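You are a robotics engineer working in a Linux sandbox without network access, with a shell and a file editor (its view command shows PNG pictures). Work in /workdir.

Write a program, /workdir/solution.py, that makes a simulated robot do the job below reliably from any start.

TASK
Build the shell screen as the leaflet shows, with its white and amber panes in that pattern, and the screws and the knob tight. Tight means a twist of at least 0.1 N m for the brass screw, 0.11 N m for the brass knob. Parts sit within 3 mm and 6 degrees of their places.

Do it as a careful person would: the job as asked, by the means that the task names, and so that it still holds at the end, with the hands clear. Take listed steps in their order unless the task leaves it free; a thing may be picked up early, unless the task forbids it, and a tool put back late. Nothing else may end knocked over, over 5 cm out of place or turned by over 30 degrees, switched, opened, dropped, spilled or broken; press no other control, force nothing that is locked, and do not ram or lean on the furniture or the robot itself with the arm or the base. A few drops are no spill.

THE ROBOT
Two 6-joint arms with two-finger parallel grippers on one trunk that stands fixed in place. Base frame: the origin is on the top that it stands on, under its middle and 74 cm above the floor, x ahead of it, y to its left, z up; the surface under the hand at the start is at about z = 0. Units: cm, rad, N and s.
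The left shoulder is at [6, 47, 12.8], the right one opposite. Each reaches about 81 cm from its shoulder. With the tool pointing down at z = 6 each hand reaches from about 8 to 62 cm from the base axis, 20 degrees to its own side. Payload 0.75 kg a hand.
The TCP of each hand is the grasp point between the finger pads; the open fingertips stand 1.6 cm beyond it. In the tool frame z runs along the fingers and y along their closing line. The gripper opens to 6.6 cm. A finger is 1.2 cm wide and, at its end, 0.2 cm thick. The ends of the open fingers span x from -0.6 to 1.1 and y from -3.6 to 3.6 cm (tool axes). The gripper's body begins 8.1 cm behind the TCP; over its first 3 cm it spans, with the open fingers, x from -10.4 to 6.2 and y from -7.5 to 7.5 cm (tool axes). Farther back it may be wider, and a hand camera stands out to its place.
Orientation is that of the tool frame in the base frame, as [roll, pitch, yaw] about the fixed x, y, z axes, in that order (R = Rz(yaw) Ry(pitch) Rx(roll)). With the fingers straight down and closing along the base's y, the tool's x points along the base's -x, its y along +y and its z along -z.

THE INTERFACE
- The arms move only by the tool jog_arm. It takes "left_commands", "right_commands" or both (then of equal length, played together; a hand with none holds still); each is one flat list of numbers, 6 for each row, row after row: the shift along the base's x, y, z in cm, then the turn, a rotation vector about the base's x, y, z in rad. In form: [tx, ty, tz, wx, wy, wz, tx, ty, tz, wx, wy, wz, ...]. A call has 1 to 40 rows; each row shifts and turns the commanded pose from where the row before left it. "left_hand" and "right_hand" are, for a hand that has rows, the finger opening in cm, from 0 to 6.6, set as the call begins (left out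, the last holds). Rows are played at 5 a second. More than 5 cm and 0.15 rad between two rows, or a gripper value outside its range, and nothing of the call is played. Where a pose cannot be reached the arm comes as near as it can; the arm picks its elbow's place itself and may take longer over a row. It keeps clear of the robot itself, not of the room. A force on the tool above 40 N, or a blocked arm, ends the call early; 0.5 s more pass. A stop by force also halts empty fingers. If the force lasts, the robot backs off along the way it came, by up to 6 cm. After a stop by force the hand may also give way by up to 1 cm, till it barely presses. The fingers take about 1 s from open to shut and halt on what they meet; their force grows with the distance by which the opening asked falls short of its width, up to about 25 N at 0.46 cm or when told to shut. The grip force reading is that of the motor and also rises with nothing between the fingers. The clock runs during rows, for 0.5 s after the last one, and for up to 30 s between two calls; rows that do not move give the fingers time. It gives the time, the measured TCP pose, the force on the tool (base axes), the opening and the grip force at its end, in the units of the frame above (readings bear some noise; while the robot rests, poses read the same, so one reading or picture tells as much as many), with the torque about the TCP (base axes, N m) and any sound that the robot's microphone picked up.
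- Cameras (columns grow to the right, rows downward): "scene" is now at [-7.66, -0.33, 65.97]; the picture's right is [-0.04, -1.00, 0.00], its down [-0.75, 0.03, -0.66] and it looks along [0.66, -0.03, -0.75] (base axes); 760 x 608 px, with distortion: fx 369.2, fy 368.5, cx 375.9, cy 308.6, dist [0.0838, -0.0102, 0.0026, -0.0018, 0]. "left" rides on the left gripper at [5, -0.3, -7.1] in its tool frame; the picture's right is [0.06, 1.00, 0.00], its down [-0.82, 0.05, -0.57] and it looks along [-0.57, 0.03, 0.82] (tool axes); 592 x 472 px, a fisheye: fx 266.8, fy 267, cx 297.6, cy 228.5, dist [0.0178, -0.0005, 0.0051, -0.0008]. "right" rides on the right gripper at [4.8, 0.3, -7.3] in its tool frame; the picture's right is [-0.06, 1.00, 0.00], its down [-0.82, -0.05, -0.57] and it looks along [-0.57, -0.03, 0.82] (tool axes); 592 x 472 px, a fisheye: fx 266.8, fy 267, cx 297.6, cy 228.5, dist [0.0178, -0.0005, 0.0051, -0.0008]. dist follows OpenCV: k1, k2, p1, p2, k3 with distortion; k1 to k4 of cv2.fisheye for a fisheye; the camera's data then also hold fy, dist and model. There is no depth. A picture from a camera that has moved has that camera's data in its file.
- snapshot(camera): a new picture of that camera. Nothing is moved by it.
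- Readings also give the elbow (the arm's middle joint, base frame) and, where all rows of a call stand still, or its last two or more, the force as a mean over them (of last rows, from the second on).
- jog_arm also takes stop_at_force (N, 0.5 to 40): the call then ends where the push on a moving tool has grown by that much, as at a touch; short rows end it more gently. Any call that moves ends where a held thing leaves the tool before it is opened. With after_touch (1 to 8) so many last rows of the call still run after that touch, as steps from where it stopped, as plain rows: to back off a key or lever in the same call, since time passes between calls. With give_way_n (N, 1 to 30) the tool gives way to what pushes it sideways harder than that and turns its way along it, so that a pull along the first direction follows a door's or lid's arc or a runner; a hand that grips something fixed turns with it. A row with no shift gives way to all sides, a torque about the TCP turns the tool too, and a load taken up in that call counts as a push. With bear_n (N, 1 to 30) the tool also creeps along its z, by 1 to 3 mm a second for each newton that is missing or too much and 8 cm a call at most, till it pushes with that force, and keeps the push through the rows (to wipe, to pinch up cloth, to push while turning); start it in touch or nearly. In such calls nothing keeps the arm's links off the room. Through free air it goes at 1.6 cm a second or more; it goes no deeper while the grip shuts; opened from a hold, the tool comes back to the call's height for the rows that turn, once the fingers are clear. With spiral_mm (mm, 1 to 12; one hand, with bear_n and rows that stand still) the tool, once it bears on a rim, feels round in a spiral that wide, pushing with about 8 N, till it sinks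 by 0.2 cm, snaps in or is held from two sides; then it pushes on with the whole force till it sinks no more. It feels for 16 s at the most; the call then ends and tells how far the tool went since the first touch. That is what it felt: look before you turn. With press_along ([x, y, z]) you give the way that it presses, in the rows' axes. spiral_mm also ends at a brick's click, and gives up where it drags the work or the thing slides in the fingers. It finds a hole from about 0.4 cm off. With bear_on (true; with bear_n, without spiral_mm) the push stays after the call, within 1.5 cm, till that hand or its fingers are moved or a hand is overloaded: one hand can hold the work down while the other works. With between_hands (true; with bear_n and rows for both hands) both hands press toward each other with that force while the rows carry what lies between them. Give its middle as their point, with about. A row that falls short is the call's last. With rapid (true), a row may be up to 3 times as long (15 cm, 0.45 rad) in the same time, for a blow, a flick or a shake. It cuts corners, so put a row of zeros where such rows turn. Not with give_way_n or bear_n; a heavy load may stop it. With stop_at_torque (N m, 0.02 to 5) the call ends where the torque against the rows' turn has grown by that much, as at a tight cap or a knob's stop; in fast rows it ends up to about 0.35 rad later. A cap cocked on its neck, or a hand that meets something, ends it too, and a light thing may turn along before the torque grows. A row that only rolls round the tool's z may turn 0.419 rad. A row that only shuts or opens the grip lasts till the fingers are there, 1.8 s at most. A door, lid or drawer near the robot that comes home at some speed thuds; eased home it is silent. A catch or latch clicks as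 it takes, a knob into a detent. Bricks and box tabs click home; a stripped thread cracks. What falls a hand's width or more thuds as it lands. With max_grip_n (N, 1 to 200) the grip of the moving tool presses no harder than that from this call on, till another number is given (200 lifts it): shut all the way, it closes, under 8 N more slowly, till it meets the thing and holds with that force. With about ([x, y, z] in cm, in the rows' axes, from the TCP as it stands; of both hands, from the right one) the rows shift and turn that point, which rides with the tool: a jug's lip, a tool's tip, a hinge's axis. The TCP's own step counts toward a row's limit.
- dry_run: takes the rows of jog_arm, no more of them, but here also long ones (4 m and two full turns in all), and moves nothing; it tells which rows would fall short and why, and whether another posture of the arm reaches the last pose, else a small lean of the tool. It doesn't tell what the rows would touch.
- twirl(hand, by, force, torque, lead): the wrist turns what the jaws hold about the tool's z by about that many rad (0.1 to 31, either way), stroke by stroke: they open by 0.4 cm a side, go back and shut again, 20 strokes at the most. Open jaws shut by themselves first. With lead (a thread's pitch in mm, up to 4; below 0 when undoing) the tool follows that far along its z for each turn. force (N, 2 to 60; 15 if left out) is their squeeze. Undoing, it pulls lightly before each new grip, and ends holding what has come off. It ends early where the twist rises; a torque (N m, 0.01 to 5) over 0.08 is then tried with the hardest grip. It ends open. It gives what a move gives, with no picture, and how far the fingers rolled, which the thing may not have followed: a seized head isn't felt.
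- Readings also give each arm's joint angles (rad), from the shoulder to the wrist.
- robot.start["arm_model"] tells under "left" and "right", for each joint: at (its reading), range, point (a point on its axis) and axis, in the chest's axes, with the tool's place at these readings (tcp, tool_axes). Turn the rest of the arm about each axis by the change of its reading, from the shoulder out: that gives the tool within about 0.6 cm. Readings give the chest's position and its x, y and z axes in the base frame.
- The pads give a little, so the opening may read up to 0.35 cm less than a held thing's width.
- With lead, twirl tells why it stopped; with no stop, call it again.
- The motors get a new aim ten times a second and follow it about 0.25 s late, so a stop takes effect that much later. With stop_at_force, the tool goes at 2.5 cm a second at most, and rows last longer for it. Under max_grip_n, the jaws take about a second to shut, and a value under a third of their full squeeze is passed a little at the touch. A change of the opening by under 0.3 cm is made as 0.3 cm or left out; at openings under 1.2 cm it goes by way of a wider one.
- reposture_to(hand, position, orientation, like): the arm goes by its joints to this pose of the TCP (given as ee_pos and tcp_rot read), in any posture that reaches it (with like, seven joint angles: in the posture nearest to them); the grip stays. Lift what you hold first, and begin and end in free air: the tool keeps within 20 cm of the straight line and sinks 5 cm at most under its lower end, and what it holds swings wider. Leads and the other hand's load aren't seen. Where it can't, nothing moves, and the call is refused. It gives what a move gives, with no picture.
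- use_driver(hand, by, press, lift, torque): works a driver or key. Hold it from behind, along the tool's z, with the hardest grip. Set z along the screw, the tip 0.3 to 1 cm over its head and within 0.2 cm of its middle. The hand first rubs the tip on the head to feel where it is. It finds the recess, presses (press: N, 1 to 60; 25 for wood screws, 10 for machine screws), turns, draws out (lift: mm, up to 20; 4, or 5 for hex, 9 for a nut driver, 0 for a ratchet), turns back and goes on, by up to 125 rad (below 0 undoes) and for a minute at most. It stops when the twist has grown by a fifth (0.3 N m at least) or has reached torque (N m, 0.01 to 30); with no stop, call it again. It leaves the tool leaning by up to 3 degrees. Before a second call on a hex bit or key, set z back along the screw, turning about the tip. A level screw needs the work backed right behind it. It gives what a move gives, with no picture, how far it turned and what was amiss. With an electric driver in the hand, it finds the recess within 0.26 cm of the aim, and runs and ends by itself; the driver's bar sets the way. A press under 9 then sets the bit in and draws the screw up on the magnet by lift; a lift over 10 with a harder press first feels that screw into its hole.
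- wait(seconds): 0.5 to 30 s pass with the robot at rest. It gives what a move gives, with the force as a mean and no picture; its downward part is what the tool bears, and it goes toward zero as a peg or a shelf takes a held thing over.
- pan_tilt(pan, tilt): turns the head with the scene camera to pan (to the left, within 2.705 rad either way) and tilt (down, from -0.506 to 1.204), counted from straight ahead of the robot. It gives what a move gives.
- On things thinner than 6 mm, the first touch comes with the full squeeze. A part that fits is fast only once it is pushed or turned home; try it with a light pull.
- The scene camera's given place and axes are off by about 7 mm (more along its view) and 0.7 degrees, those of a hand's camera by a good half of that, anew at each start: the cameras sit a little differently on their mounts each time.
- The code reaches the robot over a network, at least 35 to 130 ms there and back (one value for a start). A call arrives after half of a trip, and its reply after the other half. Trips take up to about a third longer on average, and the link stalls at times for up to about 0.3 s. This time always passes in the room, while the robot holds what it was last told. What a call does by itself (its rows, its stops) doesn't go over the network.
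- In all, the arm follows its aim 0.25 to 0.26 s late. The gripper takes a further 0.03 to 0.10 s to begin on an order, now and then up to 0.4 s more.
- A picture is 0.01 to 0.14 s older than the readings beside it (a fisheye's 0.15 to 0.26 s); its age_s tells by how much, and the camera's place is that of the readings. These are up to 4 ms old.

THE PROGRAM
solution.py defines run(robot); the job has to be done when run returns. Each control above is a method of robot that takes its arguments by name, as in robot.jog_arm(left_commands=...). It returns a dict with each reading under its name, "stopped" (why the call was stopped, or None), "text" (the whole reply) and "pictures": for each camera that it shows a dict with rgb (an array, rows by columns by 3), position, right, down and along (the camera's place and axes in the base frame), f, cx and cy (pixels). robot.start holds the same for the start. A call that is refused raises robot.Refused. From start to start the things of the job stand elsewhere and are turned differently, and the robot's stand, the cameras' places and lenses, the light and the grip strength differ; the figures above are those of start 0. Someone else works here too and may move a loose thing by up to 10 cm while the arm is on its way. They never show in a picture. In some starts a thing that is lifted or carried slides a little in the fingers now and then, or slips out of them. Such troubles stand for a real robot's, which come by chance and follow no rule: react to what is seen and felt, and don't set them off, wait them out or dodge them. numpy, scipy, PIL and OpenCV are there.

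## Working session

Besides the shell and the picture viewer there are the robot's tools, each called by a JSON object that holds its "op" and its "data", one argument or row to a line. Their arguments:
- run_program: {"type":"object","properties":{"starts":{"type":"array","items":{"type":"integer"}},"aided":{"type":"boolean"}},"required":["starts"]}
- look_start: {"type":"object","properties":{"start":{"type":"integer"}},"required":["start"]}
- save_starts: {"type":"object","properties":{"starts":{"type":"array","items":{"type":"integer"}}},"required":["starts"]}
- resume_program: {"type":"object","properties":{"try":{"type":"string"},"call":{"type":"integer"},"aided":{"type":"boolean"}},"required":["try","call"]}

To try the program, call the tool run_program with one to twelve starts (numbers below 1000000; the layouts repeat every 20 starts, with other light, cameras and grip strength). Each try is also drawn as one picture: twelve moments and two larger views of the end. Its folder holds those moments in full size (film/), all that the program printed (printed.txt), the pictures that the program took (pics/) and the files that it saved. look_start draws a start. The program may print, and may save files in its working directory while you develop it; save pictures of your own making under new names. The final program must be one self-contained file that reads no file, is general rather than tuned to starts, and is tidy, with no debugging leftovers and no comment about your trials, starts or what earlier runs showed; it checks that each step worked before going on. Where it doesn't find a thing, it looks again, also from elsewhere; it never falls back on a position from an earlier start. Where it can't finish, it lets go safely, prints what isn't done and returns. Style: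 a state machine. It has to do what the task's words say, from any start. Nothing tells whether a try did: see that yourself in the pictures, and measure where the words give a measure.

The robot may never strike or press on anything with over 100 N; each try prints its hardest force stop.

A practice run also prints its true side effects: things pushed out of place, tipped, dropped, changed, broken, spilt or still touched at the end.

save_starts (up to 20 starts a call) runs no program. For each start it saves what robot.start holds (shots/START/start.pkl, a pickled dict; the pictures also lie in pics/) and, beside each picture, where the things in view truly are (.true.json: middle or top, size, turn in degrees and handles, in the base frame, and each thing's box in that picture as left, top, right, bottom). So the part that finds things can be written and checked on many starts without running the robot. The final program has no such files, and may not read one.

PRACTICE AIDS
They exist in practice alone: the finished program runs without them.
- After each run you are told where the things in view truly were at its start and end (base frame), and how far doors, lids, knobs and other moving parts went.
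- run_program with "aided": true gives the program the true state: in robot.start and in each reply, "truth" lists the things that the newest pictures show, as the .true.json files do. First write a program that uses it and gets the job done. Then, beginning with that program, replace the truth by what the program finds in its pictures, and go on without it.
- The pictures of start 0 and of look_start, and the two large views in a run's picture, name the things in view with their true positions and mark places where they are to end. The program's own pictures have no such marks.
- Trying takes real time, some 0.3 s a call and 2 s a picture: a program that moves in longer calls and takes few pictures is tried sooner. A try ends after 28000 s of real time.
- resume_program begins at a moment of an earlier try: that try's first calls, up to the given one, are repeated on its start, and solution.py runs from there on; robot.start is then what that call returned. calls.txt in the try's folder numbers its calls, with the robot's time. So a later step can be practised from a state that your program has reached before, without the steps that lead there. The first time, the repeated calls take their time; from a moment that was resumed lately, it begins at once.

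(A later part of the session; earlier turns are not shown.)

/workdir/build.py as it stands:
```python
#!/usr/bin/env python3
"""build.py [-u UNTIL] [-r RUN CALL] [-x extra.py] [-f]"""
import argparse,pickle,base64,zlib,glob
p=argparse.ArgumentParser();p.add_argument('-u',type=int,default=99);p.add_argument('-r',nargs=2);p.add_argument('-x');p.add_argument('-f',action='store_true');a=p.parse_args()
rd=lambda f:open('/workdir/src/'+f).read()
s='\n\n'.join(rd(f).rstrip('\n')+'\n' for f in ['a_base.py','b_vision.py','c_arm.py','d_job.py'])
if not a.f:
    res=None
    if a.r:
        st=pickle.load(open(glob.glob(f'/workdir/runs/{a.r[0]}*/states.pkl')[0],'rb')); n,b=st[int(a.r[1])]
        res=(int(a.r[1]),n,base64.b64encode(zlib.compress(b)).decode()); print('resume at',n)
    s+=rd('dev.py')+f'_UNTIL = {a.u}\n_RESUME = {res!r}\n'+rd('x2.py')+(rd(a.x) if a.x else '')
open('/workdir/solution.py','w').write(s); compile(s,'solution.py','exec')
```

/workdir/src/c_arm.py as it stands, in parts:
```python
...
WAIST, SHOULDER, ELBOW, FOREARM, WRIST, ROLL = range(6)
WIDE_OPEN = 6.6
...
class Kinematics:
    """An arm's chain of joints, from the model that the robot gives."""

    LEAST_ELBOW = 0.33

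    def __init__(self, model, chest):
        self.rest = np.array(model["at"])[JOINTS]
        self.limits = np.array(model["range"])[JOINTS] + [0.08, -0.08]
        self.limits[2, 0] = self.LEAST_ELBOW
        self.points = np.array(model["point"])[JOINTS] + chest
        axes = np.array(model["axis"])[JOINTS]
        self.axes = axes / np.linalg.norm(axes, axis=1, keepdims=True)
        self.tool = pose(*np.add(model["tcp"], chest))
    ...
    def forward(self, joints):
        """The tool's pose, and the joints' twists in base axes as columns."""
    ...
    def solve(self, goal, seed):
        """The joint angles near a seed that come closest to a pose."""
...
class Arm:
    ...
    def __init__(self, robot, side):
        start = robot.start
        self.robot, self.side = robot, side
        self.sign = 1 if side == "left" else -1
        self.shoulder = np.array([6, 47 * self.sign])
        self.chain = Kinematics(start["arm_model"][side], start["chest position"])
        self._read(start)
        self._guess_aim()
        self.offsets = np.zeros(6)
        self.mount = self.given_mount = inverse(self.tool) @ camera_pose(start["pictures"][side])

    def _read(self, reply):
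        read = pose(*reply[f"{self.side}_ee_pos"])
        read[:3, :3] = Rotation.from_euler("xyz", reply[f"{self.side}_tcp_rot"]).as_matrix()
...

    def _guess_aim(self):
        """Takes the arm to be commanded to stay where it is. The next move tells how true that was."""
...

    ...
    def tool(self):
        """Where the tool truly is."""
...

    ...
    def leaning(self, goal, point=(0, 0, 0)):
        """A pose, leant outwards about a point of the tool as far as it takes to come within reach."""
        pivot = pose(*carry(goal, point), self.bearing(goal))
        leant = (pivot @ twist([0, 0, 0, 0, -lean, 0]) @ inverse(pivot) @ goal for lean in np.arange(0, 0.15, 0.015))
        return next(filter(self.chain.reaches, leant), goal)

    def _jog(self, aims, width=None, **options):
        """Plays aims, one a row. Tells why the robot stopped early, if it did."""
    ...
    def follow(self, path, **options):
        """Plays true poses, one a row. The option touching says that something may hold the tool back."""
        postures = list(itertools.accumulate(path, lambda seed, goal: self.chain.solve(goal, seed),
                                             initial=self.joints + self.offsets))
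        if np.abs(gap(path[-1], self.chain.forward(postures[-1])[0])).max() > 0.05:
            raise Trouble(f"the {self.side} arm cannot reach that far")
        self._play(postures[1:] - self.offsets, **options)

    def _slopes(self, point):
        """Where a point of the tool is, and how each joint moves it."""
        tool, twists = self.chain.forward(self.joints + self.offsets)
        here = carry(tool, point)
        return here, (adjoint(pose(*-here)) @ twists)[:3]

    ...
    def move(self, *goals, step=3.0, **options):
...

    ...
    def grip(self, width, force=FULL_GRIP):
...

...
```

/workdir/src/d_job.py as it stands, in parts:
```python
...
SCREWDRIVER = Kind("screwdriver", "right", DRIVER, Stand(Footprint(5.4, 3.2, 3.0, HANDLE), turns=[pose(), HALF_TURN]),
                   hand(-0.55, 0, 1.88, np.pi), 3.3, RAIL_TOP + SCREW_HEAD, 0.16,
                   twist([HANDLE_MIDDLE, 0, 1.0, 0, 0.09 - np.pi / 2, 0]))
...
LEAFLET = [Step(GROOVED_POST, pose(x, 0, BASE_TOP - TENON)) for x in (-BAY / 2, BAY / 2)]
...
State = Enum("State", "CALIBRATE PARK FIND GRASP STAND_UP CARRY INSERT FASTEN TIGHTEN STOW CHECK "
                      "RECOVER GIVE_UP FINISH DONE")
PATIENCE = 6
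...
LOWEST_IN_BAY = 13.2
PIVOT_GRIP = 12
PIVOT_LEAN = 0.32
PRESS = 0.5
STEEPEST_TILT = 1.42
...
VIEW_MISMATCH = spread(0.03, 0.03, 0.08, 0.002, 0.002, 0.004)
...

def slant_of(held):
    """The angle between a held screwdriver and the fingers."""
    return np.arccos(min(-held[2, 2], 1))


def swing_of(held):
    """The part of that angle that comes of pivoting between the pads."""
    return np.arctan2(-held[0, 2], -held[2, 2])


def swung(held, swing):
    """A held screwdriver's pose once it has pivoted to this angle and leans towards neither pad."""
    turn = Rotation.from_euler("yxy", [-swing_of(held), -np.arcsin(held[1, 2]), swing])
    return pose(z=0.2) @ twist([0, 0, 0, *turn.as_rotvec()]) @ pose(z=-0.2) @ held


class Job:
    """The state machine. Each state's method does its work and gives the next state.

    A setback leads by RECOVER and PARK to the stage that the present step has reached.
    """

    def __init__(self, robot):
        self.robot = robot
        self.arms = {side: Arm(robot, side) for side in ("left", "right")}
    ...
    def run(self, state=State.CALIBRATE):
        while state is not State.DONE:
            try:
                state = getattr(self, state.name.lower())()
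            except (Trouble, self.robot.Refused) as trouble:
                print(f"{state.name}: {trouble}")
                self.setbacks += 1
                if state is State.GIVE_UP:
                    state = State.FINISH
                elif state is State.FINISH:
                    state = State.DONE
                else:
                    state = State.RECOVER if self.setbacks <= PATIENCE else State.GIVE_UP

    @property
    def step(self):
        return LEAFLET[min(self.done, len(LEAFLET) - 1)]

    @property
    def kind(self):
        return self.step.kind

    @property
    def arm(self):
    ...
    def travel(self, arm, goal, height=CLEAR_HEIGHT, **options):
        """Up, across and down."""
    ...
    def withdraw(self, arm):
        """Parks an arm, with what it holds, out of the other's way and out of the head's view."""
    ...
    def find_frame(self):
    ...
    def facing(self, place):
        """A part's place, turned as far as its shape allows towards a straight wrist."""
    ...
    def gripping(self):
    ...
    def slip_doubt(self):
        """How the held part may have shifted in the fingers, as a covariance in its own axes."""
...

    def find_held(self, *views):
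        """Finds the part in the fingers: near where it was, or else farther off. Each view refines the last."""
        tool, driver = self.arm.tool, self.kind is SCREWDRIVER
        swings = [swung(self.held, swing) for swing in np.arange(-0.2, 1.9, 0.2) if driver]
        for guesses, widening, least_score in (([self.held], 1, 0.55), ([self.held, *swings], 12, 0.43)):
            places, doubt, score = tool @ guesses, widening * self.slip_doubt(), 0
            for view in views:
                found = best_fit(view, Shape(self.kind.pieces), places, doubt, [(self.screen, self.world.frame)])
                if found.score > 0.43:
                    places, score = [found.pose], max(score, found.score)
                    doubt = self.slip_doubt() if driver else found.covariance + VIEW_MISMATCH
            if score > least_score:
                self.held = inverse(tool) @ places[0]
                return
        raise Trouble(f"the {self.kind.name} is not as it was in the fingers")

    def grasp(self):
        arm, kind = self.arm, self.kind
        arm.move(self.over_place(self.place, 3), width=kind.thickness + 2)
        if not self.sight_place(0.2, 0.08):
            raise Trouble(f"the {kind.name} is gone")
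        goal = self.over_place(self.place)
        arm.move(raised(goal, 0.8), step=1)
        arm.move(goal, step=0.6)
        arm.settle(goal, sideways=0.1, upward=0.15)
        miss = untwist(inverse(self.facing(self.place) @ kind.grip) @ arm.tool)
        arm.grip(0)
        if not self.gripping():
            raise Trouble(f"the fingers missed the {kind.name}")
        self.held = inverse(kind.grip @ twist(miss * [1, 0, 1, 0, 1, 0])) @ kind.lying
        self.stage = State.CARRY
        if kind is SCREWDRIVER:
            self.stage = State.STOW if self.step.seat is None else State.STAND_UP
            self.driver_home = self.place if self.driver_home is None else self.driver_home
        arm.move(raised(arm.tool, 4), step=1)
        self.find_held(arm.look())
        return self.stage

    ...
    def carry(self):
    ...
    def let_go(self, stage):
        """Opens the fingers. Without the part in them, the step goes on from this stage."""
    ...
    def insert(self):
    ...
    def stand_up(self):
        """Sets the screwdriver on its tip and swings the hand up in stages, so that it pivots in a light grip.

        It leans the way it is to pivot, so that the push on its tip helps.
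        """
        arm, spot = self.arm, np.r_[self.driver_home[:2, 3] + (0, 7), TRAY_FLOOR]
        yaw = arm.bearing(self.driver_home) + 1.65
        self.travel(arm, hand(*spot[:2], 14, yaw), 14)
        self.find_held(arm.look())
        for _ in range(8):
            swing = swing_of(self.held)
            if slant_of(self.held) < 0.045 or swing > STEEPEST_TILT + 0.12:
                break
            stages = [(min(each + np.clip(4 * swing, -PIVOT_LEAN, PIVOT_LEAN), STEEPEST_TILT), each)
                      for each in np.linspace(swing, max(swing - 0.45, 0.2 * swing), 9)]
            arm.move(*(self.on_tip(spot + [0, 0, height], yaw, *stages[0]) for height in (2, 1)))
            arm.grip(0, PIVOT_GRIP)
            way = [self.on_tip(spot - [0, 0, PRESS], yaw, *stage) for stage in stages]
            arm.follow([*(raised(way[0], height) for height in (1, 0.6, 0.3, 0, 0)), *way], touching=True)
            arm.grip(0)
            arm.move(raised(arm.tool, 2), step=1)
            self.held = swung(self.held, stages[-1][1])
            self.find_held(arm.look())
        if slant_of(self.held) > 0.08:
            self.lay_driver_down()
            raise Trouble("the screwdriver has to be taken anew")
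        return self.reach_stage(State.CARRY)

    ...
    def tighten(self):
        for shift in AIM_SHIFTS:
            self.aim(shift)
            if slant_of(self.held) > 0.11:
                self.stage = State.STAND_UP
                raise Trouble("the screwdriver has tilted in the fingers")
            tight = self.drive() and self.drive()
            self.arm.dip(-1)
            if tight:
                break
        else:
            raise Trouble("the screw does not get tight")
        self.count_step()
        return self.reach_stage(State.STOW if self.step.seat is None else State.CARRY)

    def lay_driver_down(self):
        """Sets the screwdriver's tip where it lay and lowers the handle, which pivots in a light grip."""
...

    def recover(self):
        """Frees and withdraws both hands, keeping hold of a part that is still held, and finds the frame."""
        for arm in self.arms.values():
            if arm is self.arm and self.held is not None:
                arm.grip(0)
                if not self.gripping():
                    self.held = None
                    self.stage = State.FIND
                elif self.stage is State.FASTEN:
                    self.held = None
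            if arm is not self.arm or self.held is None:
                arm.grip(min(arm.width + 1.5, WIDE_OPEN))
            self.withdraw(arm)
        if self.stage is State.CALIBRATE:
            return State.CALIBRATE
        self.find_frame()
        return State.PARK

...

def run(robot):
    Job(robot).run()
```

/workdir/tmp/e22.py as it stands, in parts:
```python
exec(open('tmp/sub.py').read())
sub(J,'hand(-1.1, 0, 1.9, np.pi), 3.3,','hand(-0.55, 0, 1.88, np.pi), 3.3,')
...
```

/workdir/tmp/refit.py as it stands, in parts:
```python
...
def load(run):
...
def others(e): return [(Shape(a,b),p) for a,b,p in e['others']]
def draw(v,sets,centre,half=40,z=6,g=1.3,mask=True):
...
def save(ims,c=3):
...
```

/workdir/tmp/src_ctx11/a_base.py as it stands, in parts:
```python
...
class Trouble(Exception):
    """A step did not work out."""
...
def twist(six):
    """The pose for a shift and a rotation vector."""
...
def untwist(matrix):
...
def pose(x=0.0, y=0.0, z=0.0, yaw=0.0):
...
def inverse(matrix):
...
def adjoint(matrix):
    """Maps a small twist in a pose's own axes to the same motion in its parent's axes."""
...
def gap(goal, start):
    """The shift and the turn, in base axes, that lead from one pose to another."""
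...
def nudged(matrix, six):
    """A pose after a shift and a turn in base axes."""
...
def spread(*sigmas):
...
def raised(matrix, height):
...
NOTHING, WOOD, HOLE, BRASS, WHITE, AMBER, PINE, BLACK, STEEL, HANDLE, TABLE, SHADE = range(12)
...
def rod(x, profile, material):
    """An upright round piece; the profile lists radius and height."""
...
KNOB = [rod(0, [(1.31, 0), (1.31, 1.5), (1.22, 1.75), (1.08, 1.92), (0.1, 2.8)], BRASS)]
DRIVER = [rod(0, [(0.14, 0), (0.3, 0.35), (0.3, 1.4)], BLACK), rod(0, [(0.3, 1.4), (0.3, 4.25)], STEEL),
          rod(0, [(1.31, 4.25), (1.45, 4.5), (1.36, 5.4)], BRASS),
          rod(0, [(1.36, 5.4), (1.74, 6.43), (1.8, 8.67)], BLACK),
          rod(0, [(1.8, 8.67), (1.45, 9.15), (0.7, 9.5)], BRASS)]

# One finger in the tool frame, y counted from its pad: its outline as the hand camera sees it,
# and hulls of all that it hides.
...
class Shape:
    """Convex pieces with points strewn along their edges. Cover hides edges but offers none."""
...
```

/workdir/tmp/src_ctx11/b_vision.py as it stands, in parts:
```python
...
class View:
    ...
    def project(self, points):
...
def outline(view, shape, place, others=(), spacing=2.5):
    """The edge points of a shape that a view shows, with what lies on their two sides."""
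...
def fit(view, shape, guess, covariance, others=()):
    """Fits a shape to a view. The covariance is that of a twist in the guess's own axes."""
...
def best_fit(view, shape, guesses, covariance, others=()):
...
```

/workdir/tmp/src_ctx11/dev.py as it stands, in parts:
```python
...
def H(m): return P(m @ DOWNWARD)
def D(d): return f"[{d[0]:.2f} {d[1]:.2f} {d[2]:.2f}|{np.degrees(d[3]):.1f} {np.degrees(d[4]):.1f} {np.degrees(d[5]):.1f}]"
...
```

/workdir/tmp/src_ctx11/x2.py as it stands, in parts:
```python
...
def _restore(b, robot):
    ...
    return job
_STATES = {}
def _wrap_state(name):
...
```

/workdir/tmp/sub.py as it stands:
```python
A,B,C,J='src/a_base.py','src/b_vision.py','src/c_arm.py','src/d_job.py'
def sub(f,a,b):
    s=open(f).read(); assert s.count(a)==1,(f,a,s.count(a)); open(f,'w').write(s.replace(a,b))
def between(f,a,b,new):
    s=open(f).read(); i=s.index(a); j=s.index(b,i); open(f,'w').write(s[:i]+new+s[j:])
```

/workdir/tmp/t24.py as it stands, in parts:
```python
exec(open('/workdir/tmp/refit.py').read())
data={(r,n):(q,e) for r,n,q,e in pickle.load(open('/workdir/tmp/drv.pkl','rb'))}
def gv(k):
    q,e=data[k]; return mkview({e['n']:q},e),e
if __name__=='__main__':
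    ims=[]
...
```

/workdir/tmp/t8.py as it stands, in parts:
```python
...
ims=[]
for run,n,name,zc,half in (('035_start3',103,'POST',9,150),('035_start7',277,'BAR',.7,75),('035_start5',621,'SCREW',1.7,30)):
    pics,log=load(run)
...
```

```bash
cd /workdir; cat > tmp/t25.py <<'EOF'
exec(open('/workdir/tmp/refit.py').read())
st=pickle.load(open('/workdir/runs/038_start3/states.pkl','rb'))
exec(open('/workdir/src/x2.py').read().split('_STATES = {}')[0].replace('_pk','pickle'))
np.set_printoptions(precision=3)
for n in (931,978,982,985,994):
    j=_restore(st[n][1],None); a=j.arms['right']
    print(n,st[n][0],'joints',a.joints,'offs',a.offsets,'tool',a.tool[:3,3],'aimjoints',a.chain.solve(a.aim,a.joints))
print(a.chain.limits)
s=pickle.load(open('/workdir/shots/3/start.pkl','rb')); print(s['arm_model']['right'])
EOF
python3 tmp/t25.py
```

```text
931 tighten joints [ 0.966  0.599  0.494  0.088  2.035 -1.965] offs [ 0.045  0.014 -0.009 -0.094 -0.015  0.087] tool [32.255 -5.241 27.598] aimjoints [ 0.96   0.592  0.467  0.092  2.047 -1.971]
978 recover joints [ 0.96   0.77   0.293  0.108  2.111 -0.761] offs [ 0.046  0.013 -0.009 -0.097 -0.014  0.087] tool [33.262 -3.624 24.391] aimjoints [ 0.96   0.744  0.281  0.108  2.111 -0.761]
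982 recover joints [1.17  0.782 0.039 0.235 2.214 1.253] offs [ 0.046  0.013 -0.009 -0.097 -0.014  0.087] tool [21.239  0.549 30.171] aimjoints [1.17  0.758 0.027 0.235 2.214 1.253]
985 recover joints [1.17  0.781 0.041 0.235 2.213 1.253] offs [ 0.046  0.013 -0.009 -0.097 -0.014  0.087] tool [21.24   0.538 30.191] aimjoints [1.17  0.756 0.029 0.235 2.214 1.253]
994 give_up joints [1.171 0.769 0.057 0.234 2.206 1.252] offs [ 0.046  0.013 -0.009 -0.097 -0.014  0.087] tool [21.201  0.507 30.393] aimjoints [1.171 0.745 0.044 0.235 2.206 1.252]
[[-2.974  2.974]
 [-1.735  1.142]
 [ 0.33   3.027]
 [-2.974  2.974]
 [-1.753  2.119]
 [-2.974  2.974]]
{'at': [0.85835, 0.00419, 0.0, 1.36694, 0.00244, 1.78163, 0.85591], 'range': [[-3.05433, 3.05433], [-1.81514, 1.22173], [0.0, 0.0], [0.03491, 3.10669], [-3.05433, 3.05433], [-1.8326, 2.19911], [-3.05433, 3.05433]], 'point': [[6.0, -47.0, -4.8], [6.0, -47.0, 0.0], [6.0, -47.0, 0.0], [9.97, -42.4, 29.98], [22.79, -27.56, 33.95], [29.19, -20.15, 35.93], [29.1, -20.22, 25.46]], 'axis': [[0.0, 0.0, 1.0], [-0.7568, 0.6537, 0.0], [0.0, 0.0, 0.0], [-0.7568, 0.6537, 0.0], [0.6407, 0.7417, 0.1984], [-0.7571, 0.6533, 0.0024], [-0.009, -0.0068, -0.9999]], 'slides': [False, False, False, False, False, False, False], 'tcp': [29.02, -20.28, 15.96], 'tool_axes': [[-1.0, -0.0022, 0.0083], [-0.0023, 1.0, -0.0068], [-0.0083, -0.0068, -0.9999]]}
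```

```bash
cd /workdir; python3 tmp/t23.py 035_start1 035_start7 035_start3 031 > /dev/null; cat > tmp/t26.py <<'EOF'
exec(open('/workdir/tmp/t24.py').read().split('if __name__')[0])
BIT=Shape(DRIVER[:2],DRIVER[2:])
ims=[]
ks=[k for k in data if np.linalg.norm(data[k][1]['camera'][:3,3]-data[k][1]['pose'][:3,3])<20 and data[k][1]['pose'][2,3]>18 and (k[0],k[1]+1) in data]
ks=[k for k in ks if k[0]!='035_start3' or k[1]<740]
for k in ks:
    v,e=gv(k); h=data[k[0],k[1]+1][1]
    g=h['pose'] if h['score']>.43 else e['pose']
    A_=adjoint(pose(z=6)); cov=A_@spread(.12,.03,.1,.02,.03,.03)@A_.T
    f=fit(v,BIT,g,cov,others(e))
    o=outline(v,BIT,f.pose,others(e),spacing=2)
    print(k,'own %.2f helper %.2f bit %.2f n %d'%(e['score'],h['score'],f.score,len(o.points)),'helper-own',D(untwist(inverse(e['pose'])@h['pose']))[:18],'bit-own',D(untwist(inverse(e['pose'])@f.pose))[:18], 'sd',np.sqrt(np.diag(f.covariance))[:3])
    im=draw(v,[(v.project(carry(f.pose,o.points)),(0,255,0))],v.project(carry(f.pose,[0,0,0.3])),half=24,z=6,mask=False)
    cv2.putText(im,f'{k[0][-6:]} {k[1]}',(3,14),0,.5,(0,255,255),1); ims.append(im)
save(ims,6)
EOF
python3 tmp/t26.py
```

```text
('035_start1', 668) own 0.67 helper 0.81 bit 0.75 n 18 helper-own [0.09 -0.08 0.25|- bit-own [0.09 -0.01 0.25|- sd [0.06 0.05 0.1 ]
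('035_start1', 671) own 0.59 helper 0.85 bit 0.68 n 18 helper-own [0.00 -0.05 -0.00| bit-own [0.03 -0.01 -0.01| sd [0.05 0.06 0.1 ]
('035_start1', 683) own 0.64 helper 0.83 bit 0.40 n 20 helper-own [0.13 -0.04 0.07|- bit-own [0.12 -0.01 0.07|- sd [0.06 0.06 0.1 ]
('035_start1', 687) own 0.61 helper 0.80 bit 0.47 n 18 helper-own [0.16 -0.03 0.03|- bit-own [0.05 0.05 0.04|0. sd [0.06 0.04 0.1 ]
('035_start7', 686) own 0.64 helper 0.52 bit 0.59 n 37 helper-own [0.04 -0.06 0.16|- bit-own [0.06 -0.03 0.15|- sd [0.06 0.04 0.1 ]
('035_start7', 690) own 0.61 helper 0.59 bit 0.50 n 36 helper-own [0.09 -0.05 0.11|- bit-own [0.06 0.05 0.11|0. sd [0.06 0.05 0.1 ]
('035_start7', 706) own 0.59 helper 0.21 bit 0.64 n 41 helper-own [0.17 -0.04 0.09|- bit-own [0.00 0.06 0.01|0. sd [0.06 0.03 0.1 ]
('035_start7', 711) own 0.63 helper 0.31 bit 0.64 n 42 helper-own [0.19 -0.03 0.02|- bit-own [-0.00 0.04 0.00|0 sd [0.06 0.03 0.09]
('035_start7', 724) own 0.63 helper 0.30 bit 0.63 n 43 helper-own [0.17 -0.03 0.07|- bit-own [-0.01 0.03 -0.00| sd [0.06 0.03 0.09]
('035_start7', 734) own 0.59 helper 0.68 bit 0.81 n 24 helper-own [0.11 -0.02 0.10|0 bit-own [0.03 -0.06 0.10|- sd [0.05 0.04 0.1 ]
('035_start3', 706) own 0.60 helper 0.64 bit 0.68 n 18 helper-own [0.07 -0.06 0.21|- bit-own [0.09 -0.05 0.21|- sd [0.07 0.05 0.1 ]
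('035_start3', 712) own 0.59 helper 0.79 bit 0.59 n 18 helper-own [0.08 -0.05 0.17|- bit-own [0.06 0.01 0.17|0. sd [0.06 0.06 0.1 ]
('035_start3', 723) own 0.61 helper 0.69 bit 0.68 n 24 helper-own [0.17 -0.05 0.18|- bit-own [0.10 0.05 0.20|0. sd [0.06 0.04 0.1 ]
('035_start3', 737) own 0.63 helper 0.70 bit 0.68 n 29 helper-own [0.17 0.01 0.16|0. bit-own [0.08 0.09 0.19|1. sd [0.06 0.05 0.1 ]
('031', 787) own 0.71 helper 0.50 bit 0.99 n 16 helper-own [0.03 -0.00 0.34|- bit-own [0.06 -0.02 0.33|- sd [0.05 0.04 0.1 ]
('031', 798) own 0.58 helper 0.83 bit 1.00 n 20 helper-own [0.05 -0.00 0.02|- bit-own [0.11 0.03 0.02|0. sd [0.05 0.04 0.1 ]
('031', 808) own 0.62 helper 0.56 bit 0.89 n 26 helper-own [0.12 -0.01 0.17|- bit-own [0.03 -0.02 0.17|- sd [0.06 0.04 0.1 ]
('031', 819) own 0.60 helper 0.63 bit 0.74 n 29 helper-own [0.15 -0.01 0.16|- bit-own [0.06 -0.01 0.16|- sd [0.06 0.03 0.1 ]
```

View /workdir/tmp/a.png

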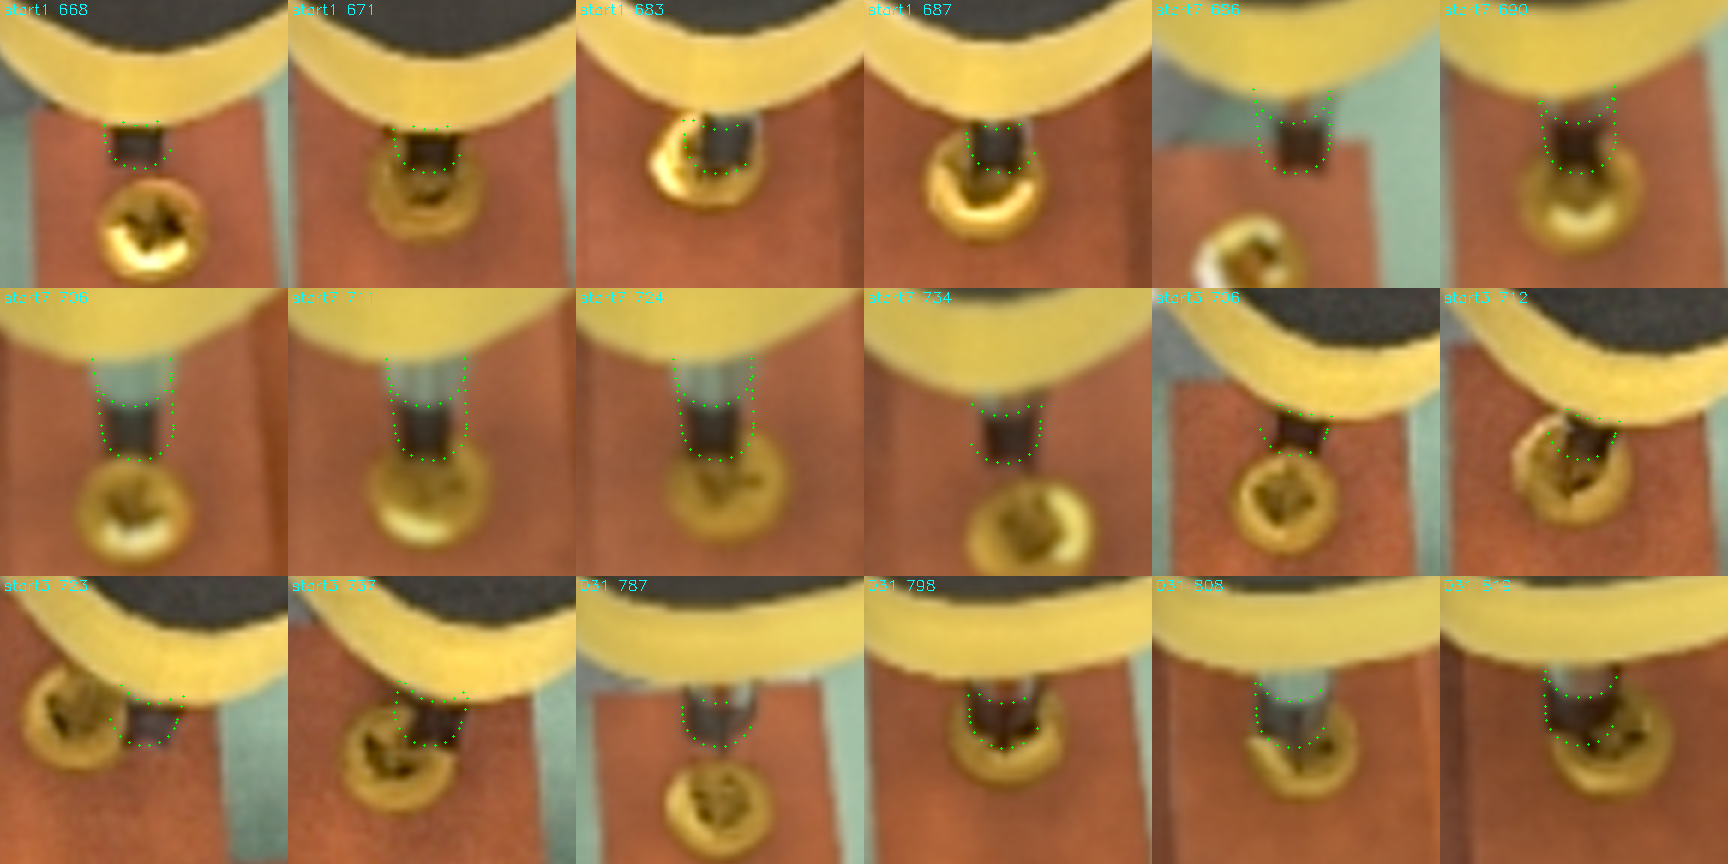

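```bash
cd /workdir; cp -r src tmp/src_ctx12; cat > tmp/e1.py <<'EOF'
exec(open('tmp/sub.py').read())
between(A,'DRIVER = [rod','# One finger', '''SHAFT = [rod(0, [(0.14, 0), (0.25, 0.3), (0.25, 1.4)], BLACK), rod(0, [(0.27, 1.4), (0.27, 4.25)], STEEL)]
DRIVER = SHAFT + [rod(0, [(1.28, 4.25), (1.41, 4.5), (1.32, 5.4)], BRASS),
                  rod(0, [(1.32, 5.4), (1.69, 6.43), (1.74, 8.67)], BLACK),
                  rod(0, [(1.74, 8.67), (1.41, 9.15), (0.7, 9.5)], BRASS)]

''')
sub(J,'hand(-0.55, 0, 1.88, np.pi)','hand(0.1, 0, 1.88, np.pi)')
between(J,'def slant_of','class Job', '''def slant_of(held):
    """The angle by which a held screwdriver's tip stands off the hand's axis."""
    x, y, z = held[:3, 3] - PIVOT
    return np.arctan2(np.hypot(x, y), z)


def swing_of(held):
    """The part of that angle that comes of pivoting between the pads."""
    x, _, z = held[:3, 3] - PIVOT
    return np.arctan2(x, z)


def swung(held, swing):
    """A held screwdriver's pose once it has pivoted to this angle and leans towards neither pad."""
    x, y, z = held[:3, 3] - PIVOT
    turn = Rotation.from_euler("yxy", [-swing_of(held), np.arctan2(y, np.hypot(x, z)), swing])
    return twist([*PIVOT, *turn.as_rotvec()]) @ pose(*-PIVOT) @ held


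''')
sub(J,'PIVOT_GRIP = 12\n','PIVOT = np.array([0, 0, 0.2])\nPIVOT_GRIP = 12\n')
between(J,'    def find_held','    def grasp', '''    def find_held(self, *views):
        """Finds the part in the fingers: near where it was, or else farther off. Each view refines the last.

        The screwdriver's handle is not quite round, so its shaft in the first view has the last word.
        """
        tool, driver, behind = self.arm.tool, self.kind is SCREWDRIVER, [(self.screen, self.world.frame)]
        swings = [swung(self.held, swing) for swing in np.arange(-0.2, 1.9, 0.2) if driver]
        for guesses, widening, least_score in (([self.held], 1, 0.52), ([self.held, *swings], 12, 0.43)):
            places, doubt, score = tool @ guesses, widening * self.slip_doubt(), 0
            for view in views:
                found = best_fit(view, Shape(self.kind.pieces), places, doubt, behind)
                if found.score > 0.43:
                    places, score = [found.pose], max(score, found.score)
                    doubt = self.slip_doubt() if driver else found.covariance + VIEW_MISMATCH
            if score > least_score:
                break
        else:
            raise Trouble(f"the {self.kind.name} is not as it was in the fingers")
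        if driver and (found := fit(views[0], Shape(SHAFT, DRIVER), places[0], doubt / 2, behind)).score > 0.5:
            places = [found.pose]
        self.held = inverse(tool) @ places[0]

''')
sub(J,'if slant_of(self.held) < 0.045 or swing > STEEPEST_TILT + 0.12:','if (abs(swing) < 0.035 and slant_of(self.held) < 0.06) or swing > STEEPEST_TILT + 0.12:')
sub(J,'if slant_of(self.held) > 0.11:','if slant_of(self.held) > 0.1:')
sub(C,'np.arange(0, 0.15, 0.015)','np.arange(0, 0.3, 0.015)')
sub(C,'''        if np.abs(gap(path[-1], self.chain.forward(postures[-1])[0])).max() > 0.05:
            raise''','''        stretched = min(posture[ELBOW] for posture in postures) < self.chain.STRAIGHT_ELBOW
        if stretched or np.abs(gap(path[-1], self.chain.forward(postures[-1])[0])).max() > 0.05:
            raise''')
sub(C,'    LEAST_ELBOW = 0.33\n','    STRAIGHT_ELBOW = 0.24\n    LEAST_ELBOW = 0.36\n')
sub(C,'''    def _slopes(self, point):''','''    def bend_elbow(self):
        """Gets the arm out of a full stretch, from which a straight way may not lead back. The tool rises a little."""
        if self.joints[ELBOW] < self.chain.LEAST_ELBOW:
            joints = self.joints + (0.6 - self.joints[ELBOW]) * np.array([0, -0.55, 1, 0, -0.55, 0])
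            goal = self.chain.forward(joints)[0]
            self._read(self.robot.reposture_to(
                hand=self.side, position=goal[:3, 3].tolist(), like=np.insert(joints, 2, 0).tolist(),
                orientation=Rotation.from_matrix(goal[:3, :3]).as_euler("xyz").tolist()))
            self._guess_aim()

    def _slopes(self, point):''')
sub(J,'''                arm.grip(min(arm.width + 1.5, WIDE_OPEN))
            self.withdraw(arm)
        if self.stage''','''                arm.grip(min(arm.width + 1.5, WIDE_OPEN))
            arm.bend_elbow()
            self.withdraw(arm)
        if self.stage''')
EOF
python3 tmp/e1.py; sed -i 's/BIT=Shape(DRIVER\[:2\],DRIVER\[2:\])/BIT=Shape(SHAFT,DRIVER)/; s/    g=h\[.pose.\] if.*/    A_=adjoint(pose(z=6)); cov=A_@spread(.12,.03,.1,.02,.03,.03)@A_.T; e=dict(e); f0=fit(v,Shape(DRIVER),e["guess"],cov,others(e)); e["pose"],e["score"]=f0.pose,f0.score; hv,h=gv((k[0],k[1]+1)); f1=fit(hv,Shape(DRIVER),f0.pose,cov,others(e)); h=dict(pose=f1.pose,score=f1.score); g=h["pose"] if h["score"]>.43 else e["pose"]/; s/f=fit(v,BIT,g,cov,/f=fit(v,BIT,g,cov\/2,/' tmp/t26.py; python3 tmp/t26.py
```

```text
('035_start1', 668) own 0.66 helper 0.81 bit 0.77 n 14 helper-own [0.07 -0.03 0.10|- bit-own [0.06 -0.00 0.10|- sd [0.05 0.05 0.07]
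('035_start1', 671) own 0.57 helper 0.83 bit 0.90 n 12 helper-own [-0.02 -0.01 -0.01 bit-own [0.00 0.02 -0.02|0 sd [0.04 0.04 0.07]
('035_start1', 683) own 0.54 helper 0.83 bit 0.51 n 18 helper-own [0.17 0.01 0.07|0. bit-own [0.12 0.14 0.08|1. sd [0.05 0.04 0.07]
('035_start1', 687) own 0.61 helper 0.79 bit 0.78 n 18 helper-own [0.18 -0.00 -0.00| bit-own [0.08 0.01 0.01|0. sd [0.05 0.04 0.07]
('035_start7', 686) own 0.50 helper 0.24 bit 0.12 n 21 helper-own [0.00 0.00 -0.00|0 bit-own [-0.04 0.02 0.01|0 sd [0.09 0.08 0.07]
('035_start7', 690) own 0.67 helper 0.59 bit 0.73 n 22 helper-own [0.02 -0.01 0.02|- bit-own [0.04 0.00 0.01|0. sd [0.06 0.04 0.07]
('035_start7', 706) own 0.61 helper 0.31 bit 0.77 n 33 helper-own [0.23 -0.00 0.01|- bit-own [-0.03 0.01 0.00|0 sd [0.05 0.02 0.07]
('035_start7', 711) own 0.68 helper 0.64 bit 0.83 n 27 helper-own [0.23 -0.01 0.14|- bit-own [0.07 -0.00 0.15|- sd [0.05 0.02 0.07]
('035_start7', 724) own 0.67 helper 0.65 bit 0.82 n 27 helper-own [0.21 -0.01 0.13|- bit-own [0.06 -0.01 0.15|- sd [0.05 0.03 0.07]
('035_start7', 734) own 0.20 helper 0.21 bit 0.00 n 0 helper-own [0.13 0.01 0.08|0. bit-own [0.00 -0.00 -0.00| sd [0.15 0.09 0.07]
('035_start3', 706) own 0.62 helper 0.68 bit 0.74 n 14 helper-own [0.02 0.00 0.09|0. bit-own [0.06 0.03 0.09|0. sd [0.07 0.05 0.07]
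('035_start3', 712) own 0.60 helper 0.84 bit 0.35 n 17 helper-own [-0.00 0.01 0.06|0 bit-own [0.04 0.02 0.06|0. sd [0.06 0.08 0.07]
('035_start3', 723) own 0.63 helper 0.78 bit 0.64 n 17 helper-own [0.09 -0.00 0.04|- bit-own [0.06 0.10 0.05|0. sd [0.05 0.05 0.07]
('035_start3', 737) own 0.63 helper 0.79 bit 0.68 n 21 helper-own [0.08 0.01 0.06|0. bit-own [0.09 0.11 0.07|1. sd [0.05 0.04 0.07]
('031', 787) own 0.67 helper 0.59 bit 0.80 n 16 helper-own [0.09 0.01 0.25|0. bit-own [0.09 -0.03 0.25|- sd [0.05 0.03 0.07]
('031', 798) own 0.60 helper 0.74 bit 0.91 n 18 helper-own [0.06 -0.02 0.01|- bit-own [0.13 0.01 0.01|0. sd [0.05 0.05 0.07]
('031', 808) own 0.61 helper 0.78 bit 0.90 n 15 helper-own [0.14 -0.01 -0.05| bit-own [0.04 0.01 -0.04|0 sd [0.05 0.04 0.07]
('031', 819) own 0.63 helper 0.65 bit 0.85 n 16 helper-own [0.15 -0.03 0.07|- bit-own [0.03 -0.03 0.08|- sd [0.05 0.03 0.07]
```

View /workdir/tmp/a.png

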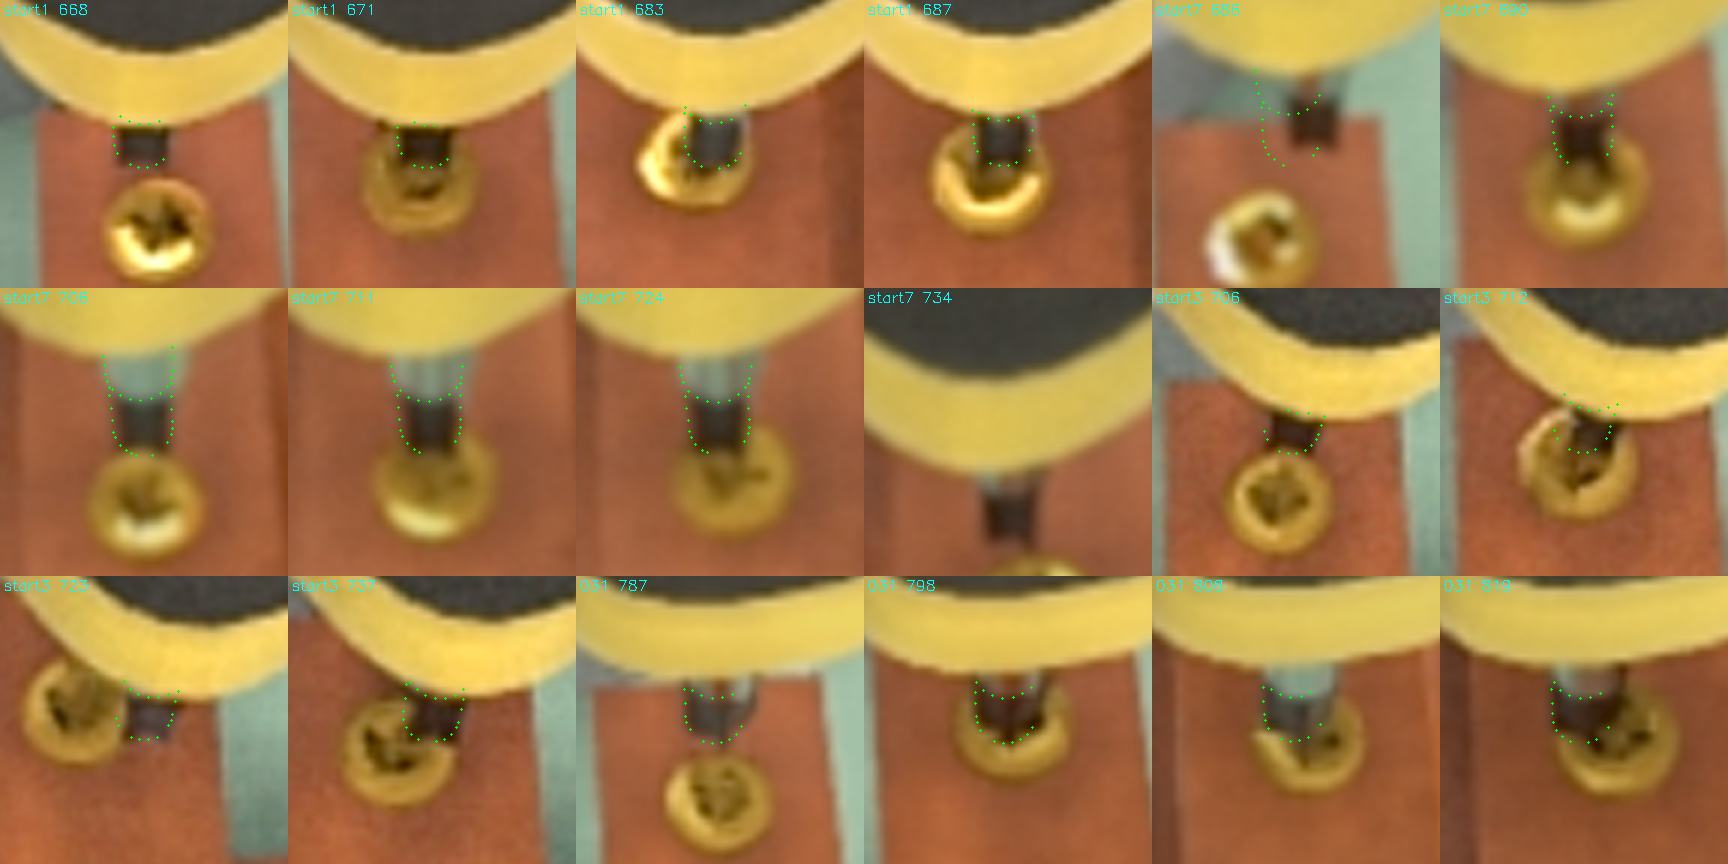

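```bash
cd /workdir; cat > tmp/e2.py <<'EOF'
exec(open('tmp/sub.py').read())
sub(J,'([self.held], 1, 0.52)','([self.held], 1, 0.55)')
sub(A,'[(0.14, 0), (0.25, 0.3), (0.25, 1.4)], BLACK), rod(0, [(0.27, 1.4), (0.27, 4.25)]','[(0.14, 0), (0.265, 0.3), (0.265, 1.4)], BLACK), rod(0, [(0.28, 1.4), (0.28, 4.25)]')
between(J,'                self.setbacks += 1\n','    @property\n    def step','''                self.setbacks += 1
                if self.setbacks <= PATIENCE:
                    state = State.RECOVER
                else:
                    state = State.GIVE_UP if self.setbacks <= 2 * PATIENCE else State.DONE
        if self.done < len(LEAFLET):
            print("Not done:", ", ".join(f"{step.deed} {step.kind.name}" for step in LEAFLET[self.done:]))

''')
between(J,'    def recover(self):','def run(robot)','''    def free_hands(self):
        """Withdraws both hands. Only a part that is carried and still there stays in the fingers."""
        for arm in self.arms.values():
            if arm is self.arm and self.held is not None:
                arm.grip(0)
                if not self.gripping():
                    self.held, self.stage = None, State.FIND
                elif self.stage is State.FASTEN:
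                    self.held = None
            if arm is not self.arm or self.held is None:
                arm.grip(min(arm.width + 1.5, WIDE_OPEN))
            arm.bend_elbow()
            self.withdraw(arm)

    def recover(self):
        self.free_hands()
        if self.stage is State.CALIBRATE:
            return State.CALIBRATE
        self.find_frame()
        return State.PARK

    def give_up(self):
        """Puts a held part back where it came from."""
        self.free_hands()
        if self.held is not None and self.kind is SCREWDRIVER:
            self.lay_driver_down()
        elif self.held is not None:
            goal = self.facing(self.place) @ inverse(self.held)
            self.travel(self.arm, raised(goal, 3), self.kind.entry + 2.4 + self.held[2, 3])
            self.arm.move(raised(goal, 0.2), step=0.6, touching=True)
            self.let_go(State.FIND)
        return State.FINISH

    def finish(self):
        for arm in self.arms.values():
            self.withdraw(arm)
        return State.DONE


''')
EOF
python3 tmp/e2.py; cat > src/x8.py <<'EOF'
# after the job: stretch test of bend_elbow
_fin0 = Job.finish
def _fin(job):
    r = _fin0(job)
    arm = job.arms['right']
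    job.travel(arm, hand(40, -22, 28), 28)
    try: arm._jog([nudged(arm.aim, np.array([1.5 * k, 1.1 * k, 0.3 * k, 0, 0, 0])) for k in range(1, 9)])
    except Trouble as e: print('T', e)
    print('joints', arm.joints, H(arm.tool))
    arm.bend_elbow()
    print('joints', arm.joints, H(arm.tool))
    job.withdraw(arm)
    return r
Job.finish = _fin
EOF
./build.py -r 035_start3 671 -x x8.py
```

```text
resume at find
```

{"op": "resume_program", "data": {
  "try": "035_start3",
  "call": 671,
  "aided": true
}}

```text
start 3: the program ran to its end; ended at 2040 s after 284 calls; force stops 0; side effects: none; picture: runs/039_start3/film.png
truly, at the start (base frame, cm): screen frame middle [32.9, -2.7, 8.4], turned 91.0 degrees; white pane middle [22.3, 29.7, 3.4], turned -87.0 degrees; amber pane middle [34.2, 30.4, 3.4], turned -87.0 degrees; white pane middle [26.2, 29.9, 3.4], turned -87.0 degrees; amber pane middle [38.2, 30.6, 3.4], turned -87.0 degrees; white pane middle [30.2, 30.1, 3.4], turned -87.0 degrees; amber pane middle [42.2, 30.8, 3.4], turned -87.0 degrees; grooved post middle [26.9, 18.9, 8.3], turned -87.0 degrees; grooved post middle [38.9, 19.6, 8.3], turned -87.0 degrees; cross bar middle [34.6, -29.5, 1.2], turned -90.0 degrees; cross bar middle [29.8, -29.2, 1.2], turned -99.0 degrees; cross bar middle [25.0, -28.8, 1.2], turned -92.0 degrees; top rail middle [33.1, -22.6, 1.9], turned -4.0 degrees; brass screw middle [41.6, -36.2, 1.4], turned -94.0 degrees; brass screw middle [41.4, -39.7, 1.4], turned -94.0 degrees; brass knob middle [41.6, -30.0, 1.8], turned -94.0 degrees
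truly, at the end (base frame, cm): screen frame middle [23.2, -3.6, 8.4], turned 163.0 degrees; white pane middle [16.8, -1.7, 6.0], turned -17.0 degrees; amber pane middle [29.6, -5.6, 13.6], turned -18.0 degrees; white pane middle [23.2, -3.6, 13.6], turned -17.0 degrees; amber pane middle [16.8, -1.7, 13.6], turned -17.0 degrees; white pane middle [29.6, -5.6, 6.0], turned -17.0 degrees; amber pane middle [23.2, -3.6, 6.0], turned -17.0 degrees; grooved post middle [20.0, -2.6, 8.9], turned -17.0 degrees; grooved post middle [26.4, -4.6, 8.9], turned -17.0 degrees; cross bar middle [29.6, -5.6, 9.8], turned 163.0 degrees; cross bar middle [23.2, -3.6, 9.8], turned 163.0 degrees; cross bar middle [16.8, -1.7, 9.8], turned 163.0 degrees; top rail middle [23.2, -3.6, 17.6], turned -17.0 degrees; brass screw middle [33.3, -6.7, 17.2], turned 29.0 degrees; brass screw middle [13.1, -0.5, 17.2], turned 32.0 degrees; brass knob middle [23.2, -3.6, 19.2], turned -137.0 degrees
 -0.6]
   #938 roll (-2.85, 0.4) {} -> False at -2.85 Tz 0.000 (23.08,-3.50,20.26|-0.0,0.2,-133.0) w 4.0 [([33.3, -6.6, 17.2], 29.0, 0), ([13.1, -0.5, 17.2], 32.0, 0), ([23.3, -3.5, 19.2], -15.0, 0)]
   #939 fit 34 score 0.76 at (23.19,-3.37,-0.01|-0.0,0.0,-16.2) moved [-0.01 0.03 -0.00|-0.0 0.0 -0.0] sd [0.01 0.01 0.01|0.0 0.1 0.0]
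   #940 right -> (23.14,-3.44,20.12|0.0,-0.0,-133.1) err [-0.01 -0.08 0.03|-0.1 -0.1 -0.0] F [-0.5, -2.0, -1.9] w 4.0 
   #941 right -> (23.14,-3.44,20.12|0.0,-0.0,-133.1) err [-0.02 0.00 -0.04|0.1 0.0 -0.0] F [-1.5, -2.8, -3.9] w 4.0 
   #942 grip (0,) w 2.52 force 33.2
   #943 dip 0.60 (23.22,-3.54,20.09|0.2,0.0,-133.2) F [-1.1, -6.2, 0.3]
   #944 jog_arm STOP stopped in row 13 (right hand): the torque grew by the amount asked; the commanded pose is now the measured on 
   #944 roll (2.85, 0.2) {'stop_at_torque': 0.14} -> True at -0.42 Tz -0.231 (23.27,-3.51,20.05|-0.1,0.0,87.8) w 2.46 
   #945 jog_arm STOP stopped in row 3 (right hand): the torque grew by the amount asked; the commanded pose is now the measured one 
   #945 roll (2.85, 0.1) {'stop_at_torque': 0.14} -> True at -0.39 Tz -0.139 (23.27,-3.54,20.05|-0.0,0.1,86.2) w 2.46 
   #946 grip (4.0600000000000005,) w 4.06 force 0.1
   #947 dip -0.40 (23.26,-3.49,19.95|-0.2,-0.1,86.8) F [6.0, 13.0, 5.1]
   #948 right -> (23.26,-3.49,22.95|-0.2,-0.1,86.8) err [0.00 -0.07 0.06|0.1 0.1 -0.1] F [-1.0, -2.2, -2.0] w 4.06 
== #948 t=2020 CHECK step 17 knob frame (23.20,-3.37,-0.01|-0.0,0.0,-16.2)
   #949 right -> (23.31,-3.39,23.42|-0.0,0.0,-16.2) err [0.05 -0.02 -0.05|0.3 0.1 0.9] F [-2.0, -5.4, -4.2] w 4.06 
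   #950 fit 34 score 0.91 at (23.23,-3.57,-0.03|-0.1,0.0,-16.4) moved [0.09 -0.18 -0.03|-0.1 -0.0 -0.2] sd [0.04 0.01 0.02|0.0 0.1 0.0]
   #950 fit KNOB score 1.00 at (23.21,-3.52,17.83|-0.0,-0.0,-16.4) moved [-0.02 -0.00 0.00|0.0 -0.1 -0.0] sd [0.06 0.02 0.11|0.5 1.1 0.6]
   #951 right -> (22.00,-31.00,26.00|0.0,-0.0,34.4) err [0.03 0.04 0.13|0.4 -0.4 0.3] F [0.6, 1.9, 0.3] w 4.06 
== #951 t=2030 FINISH step 18 knob frame (23.21,-3.52,-0.01|-0.0,0.0,-16.4)
   #952 right -> (40.00,-22.00,28.00|0.0,-0.0,-0.0) err [-0.10 -0.02 -0.18|-0.0 0.3 0.4] F [5.0, 3.2, 3.3] w 4.06 
T the right arm fell short
joints [0.59 0.67 0.29 0.12 2.18 0.59] (44.90,-17.84,29.33|1.4,-0.1,-1.1)
joints [0.59 0.55 0.59 0.12 2.02 0.58] (44.68,-17.87,27.31|0.9,0.9,-1.2)
   #955 right -> (22.00,-31.00,26.00|0.0,-0.0,34.4) err [-0.18 -0.18 0.85|0.9 -0.8 -0.4] F [2.5, 2.5, 3.9] w 4.06 
calls 955 real 1256
```

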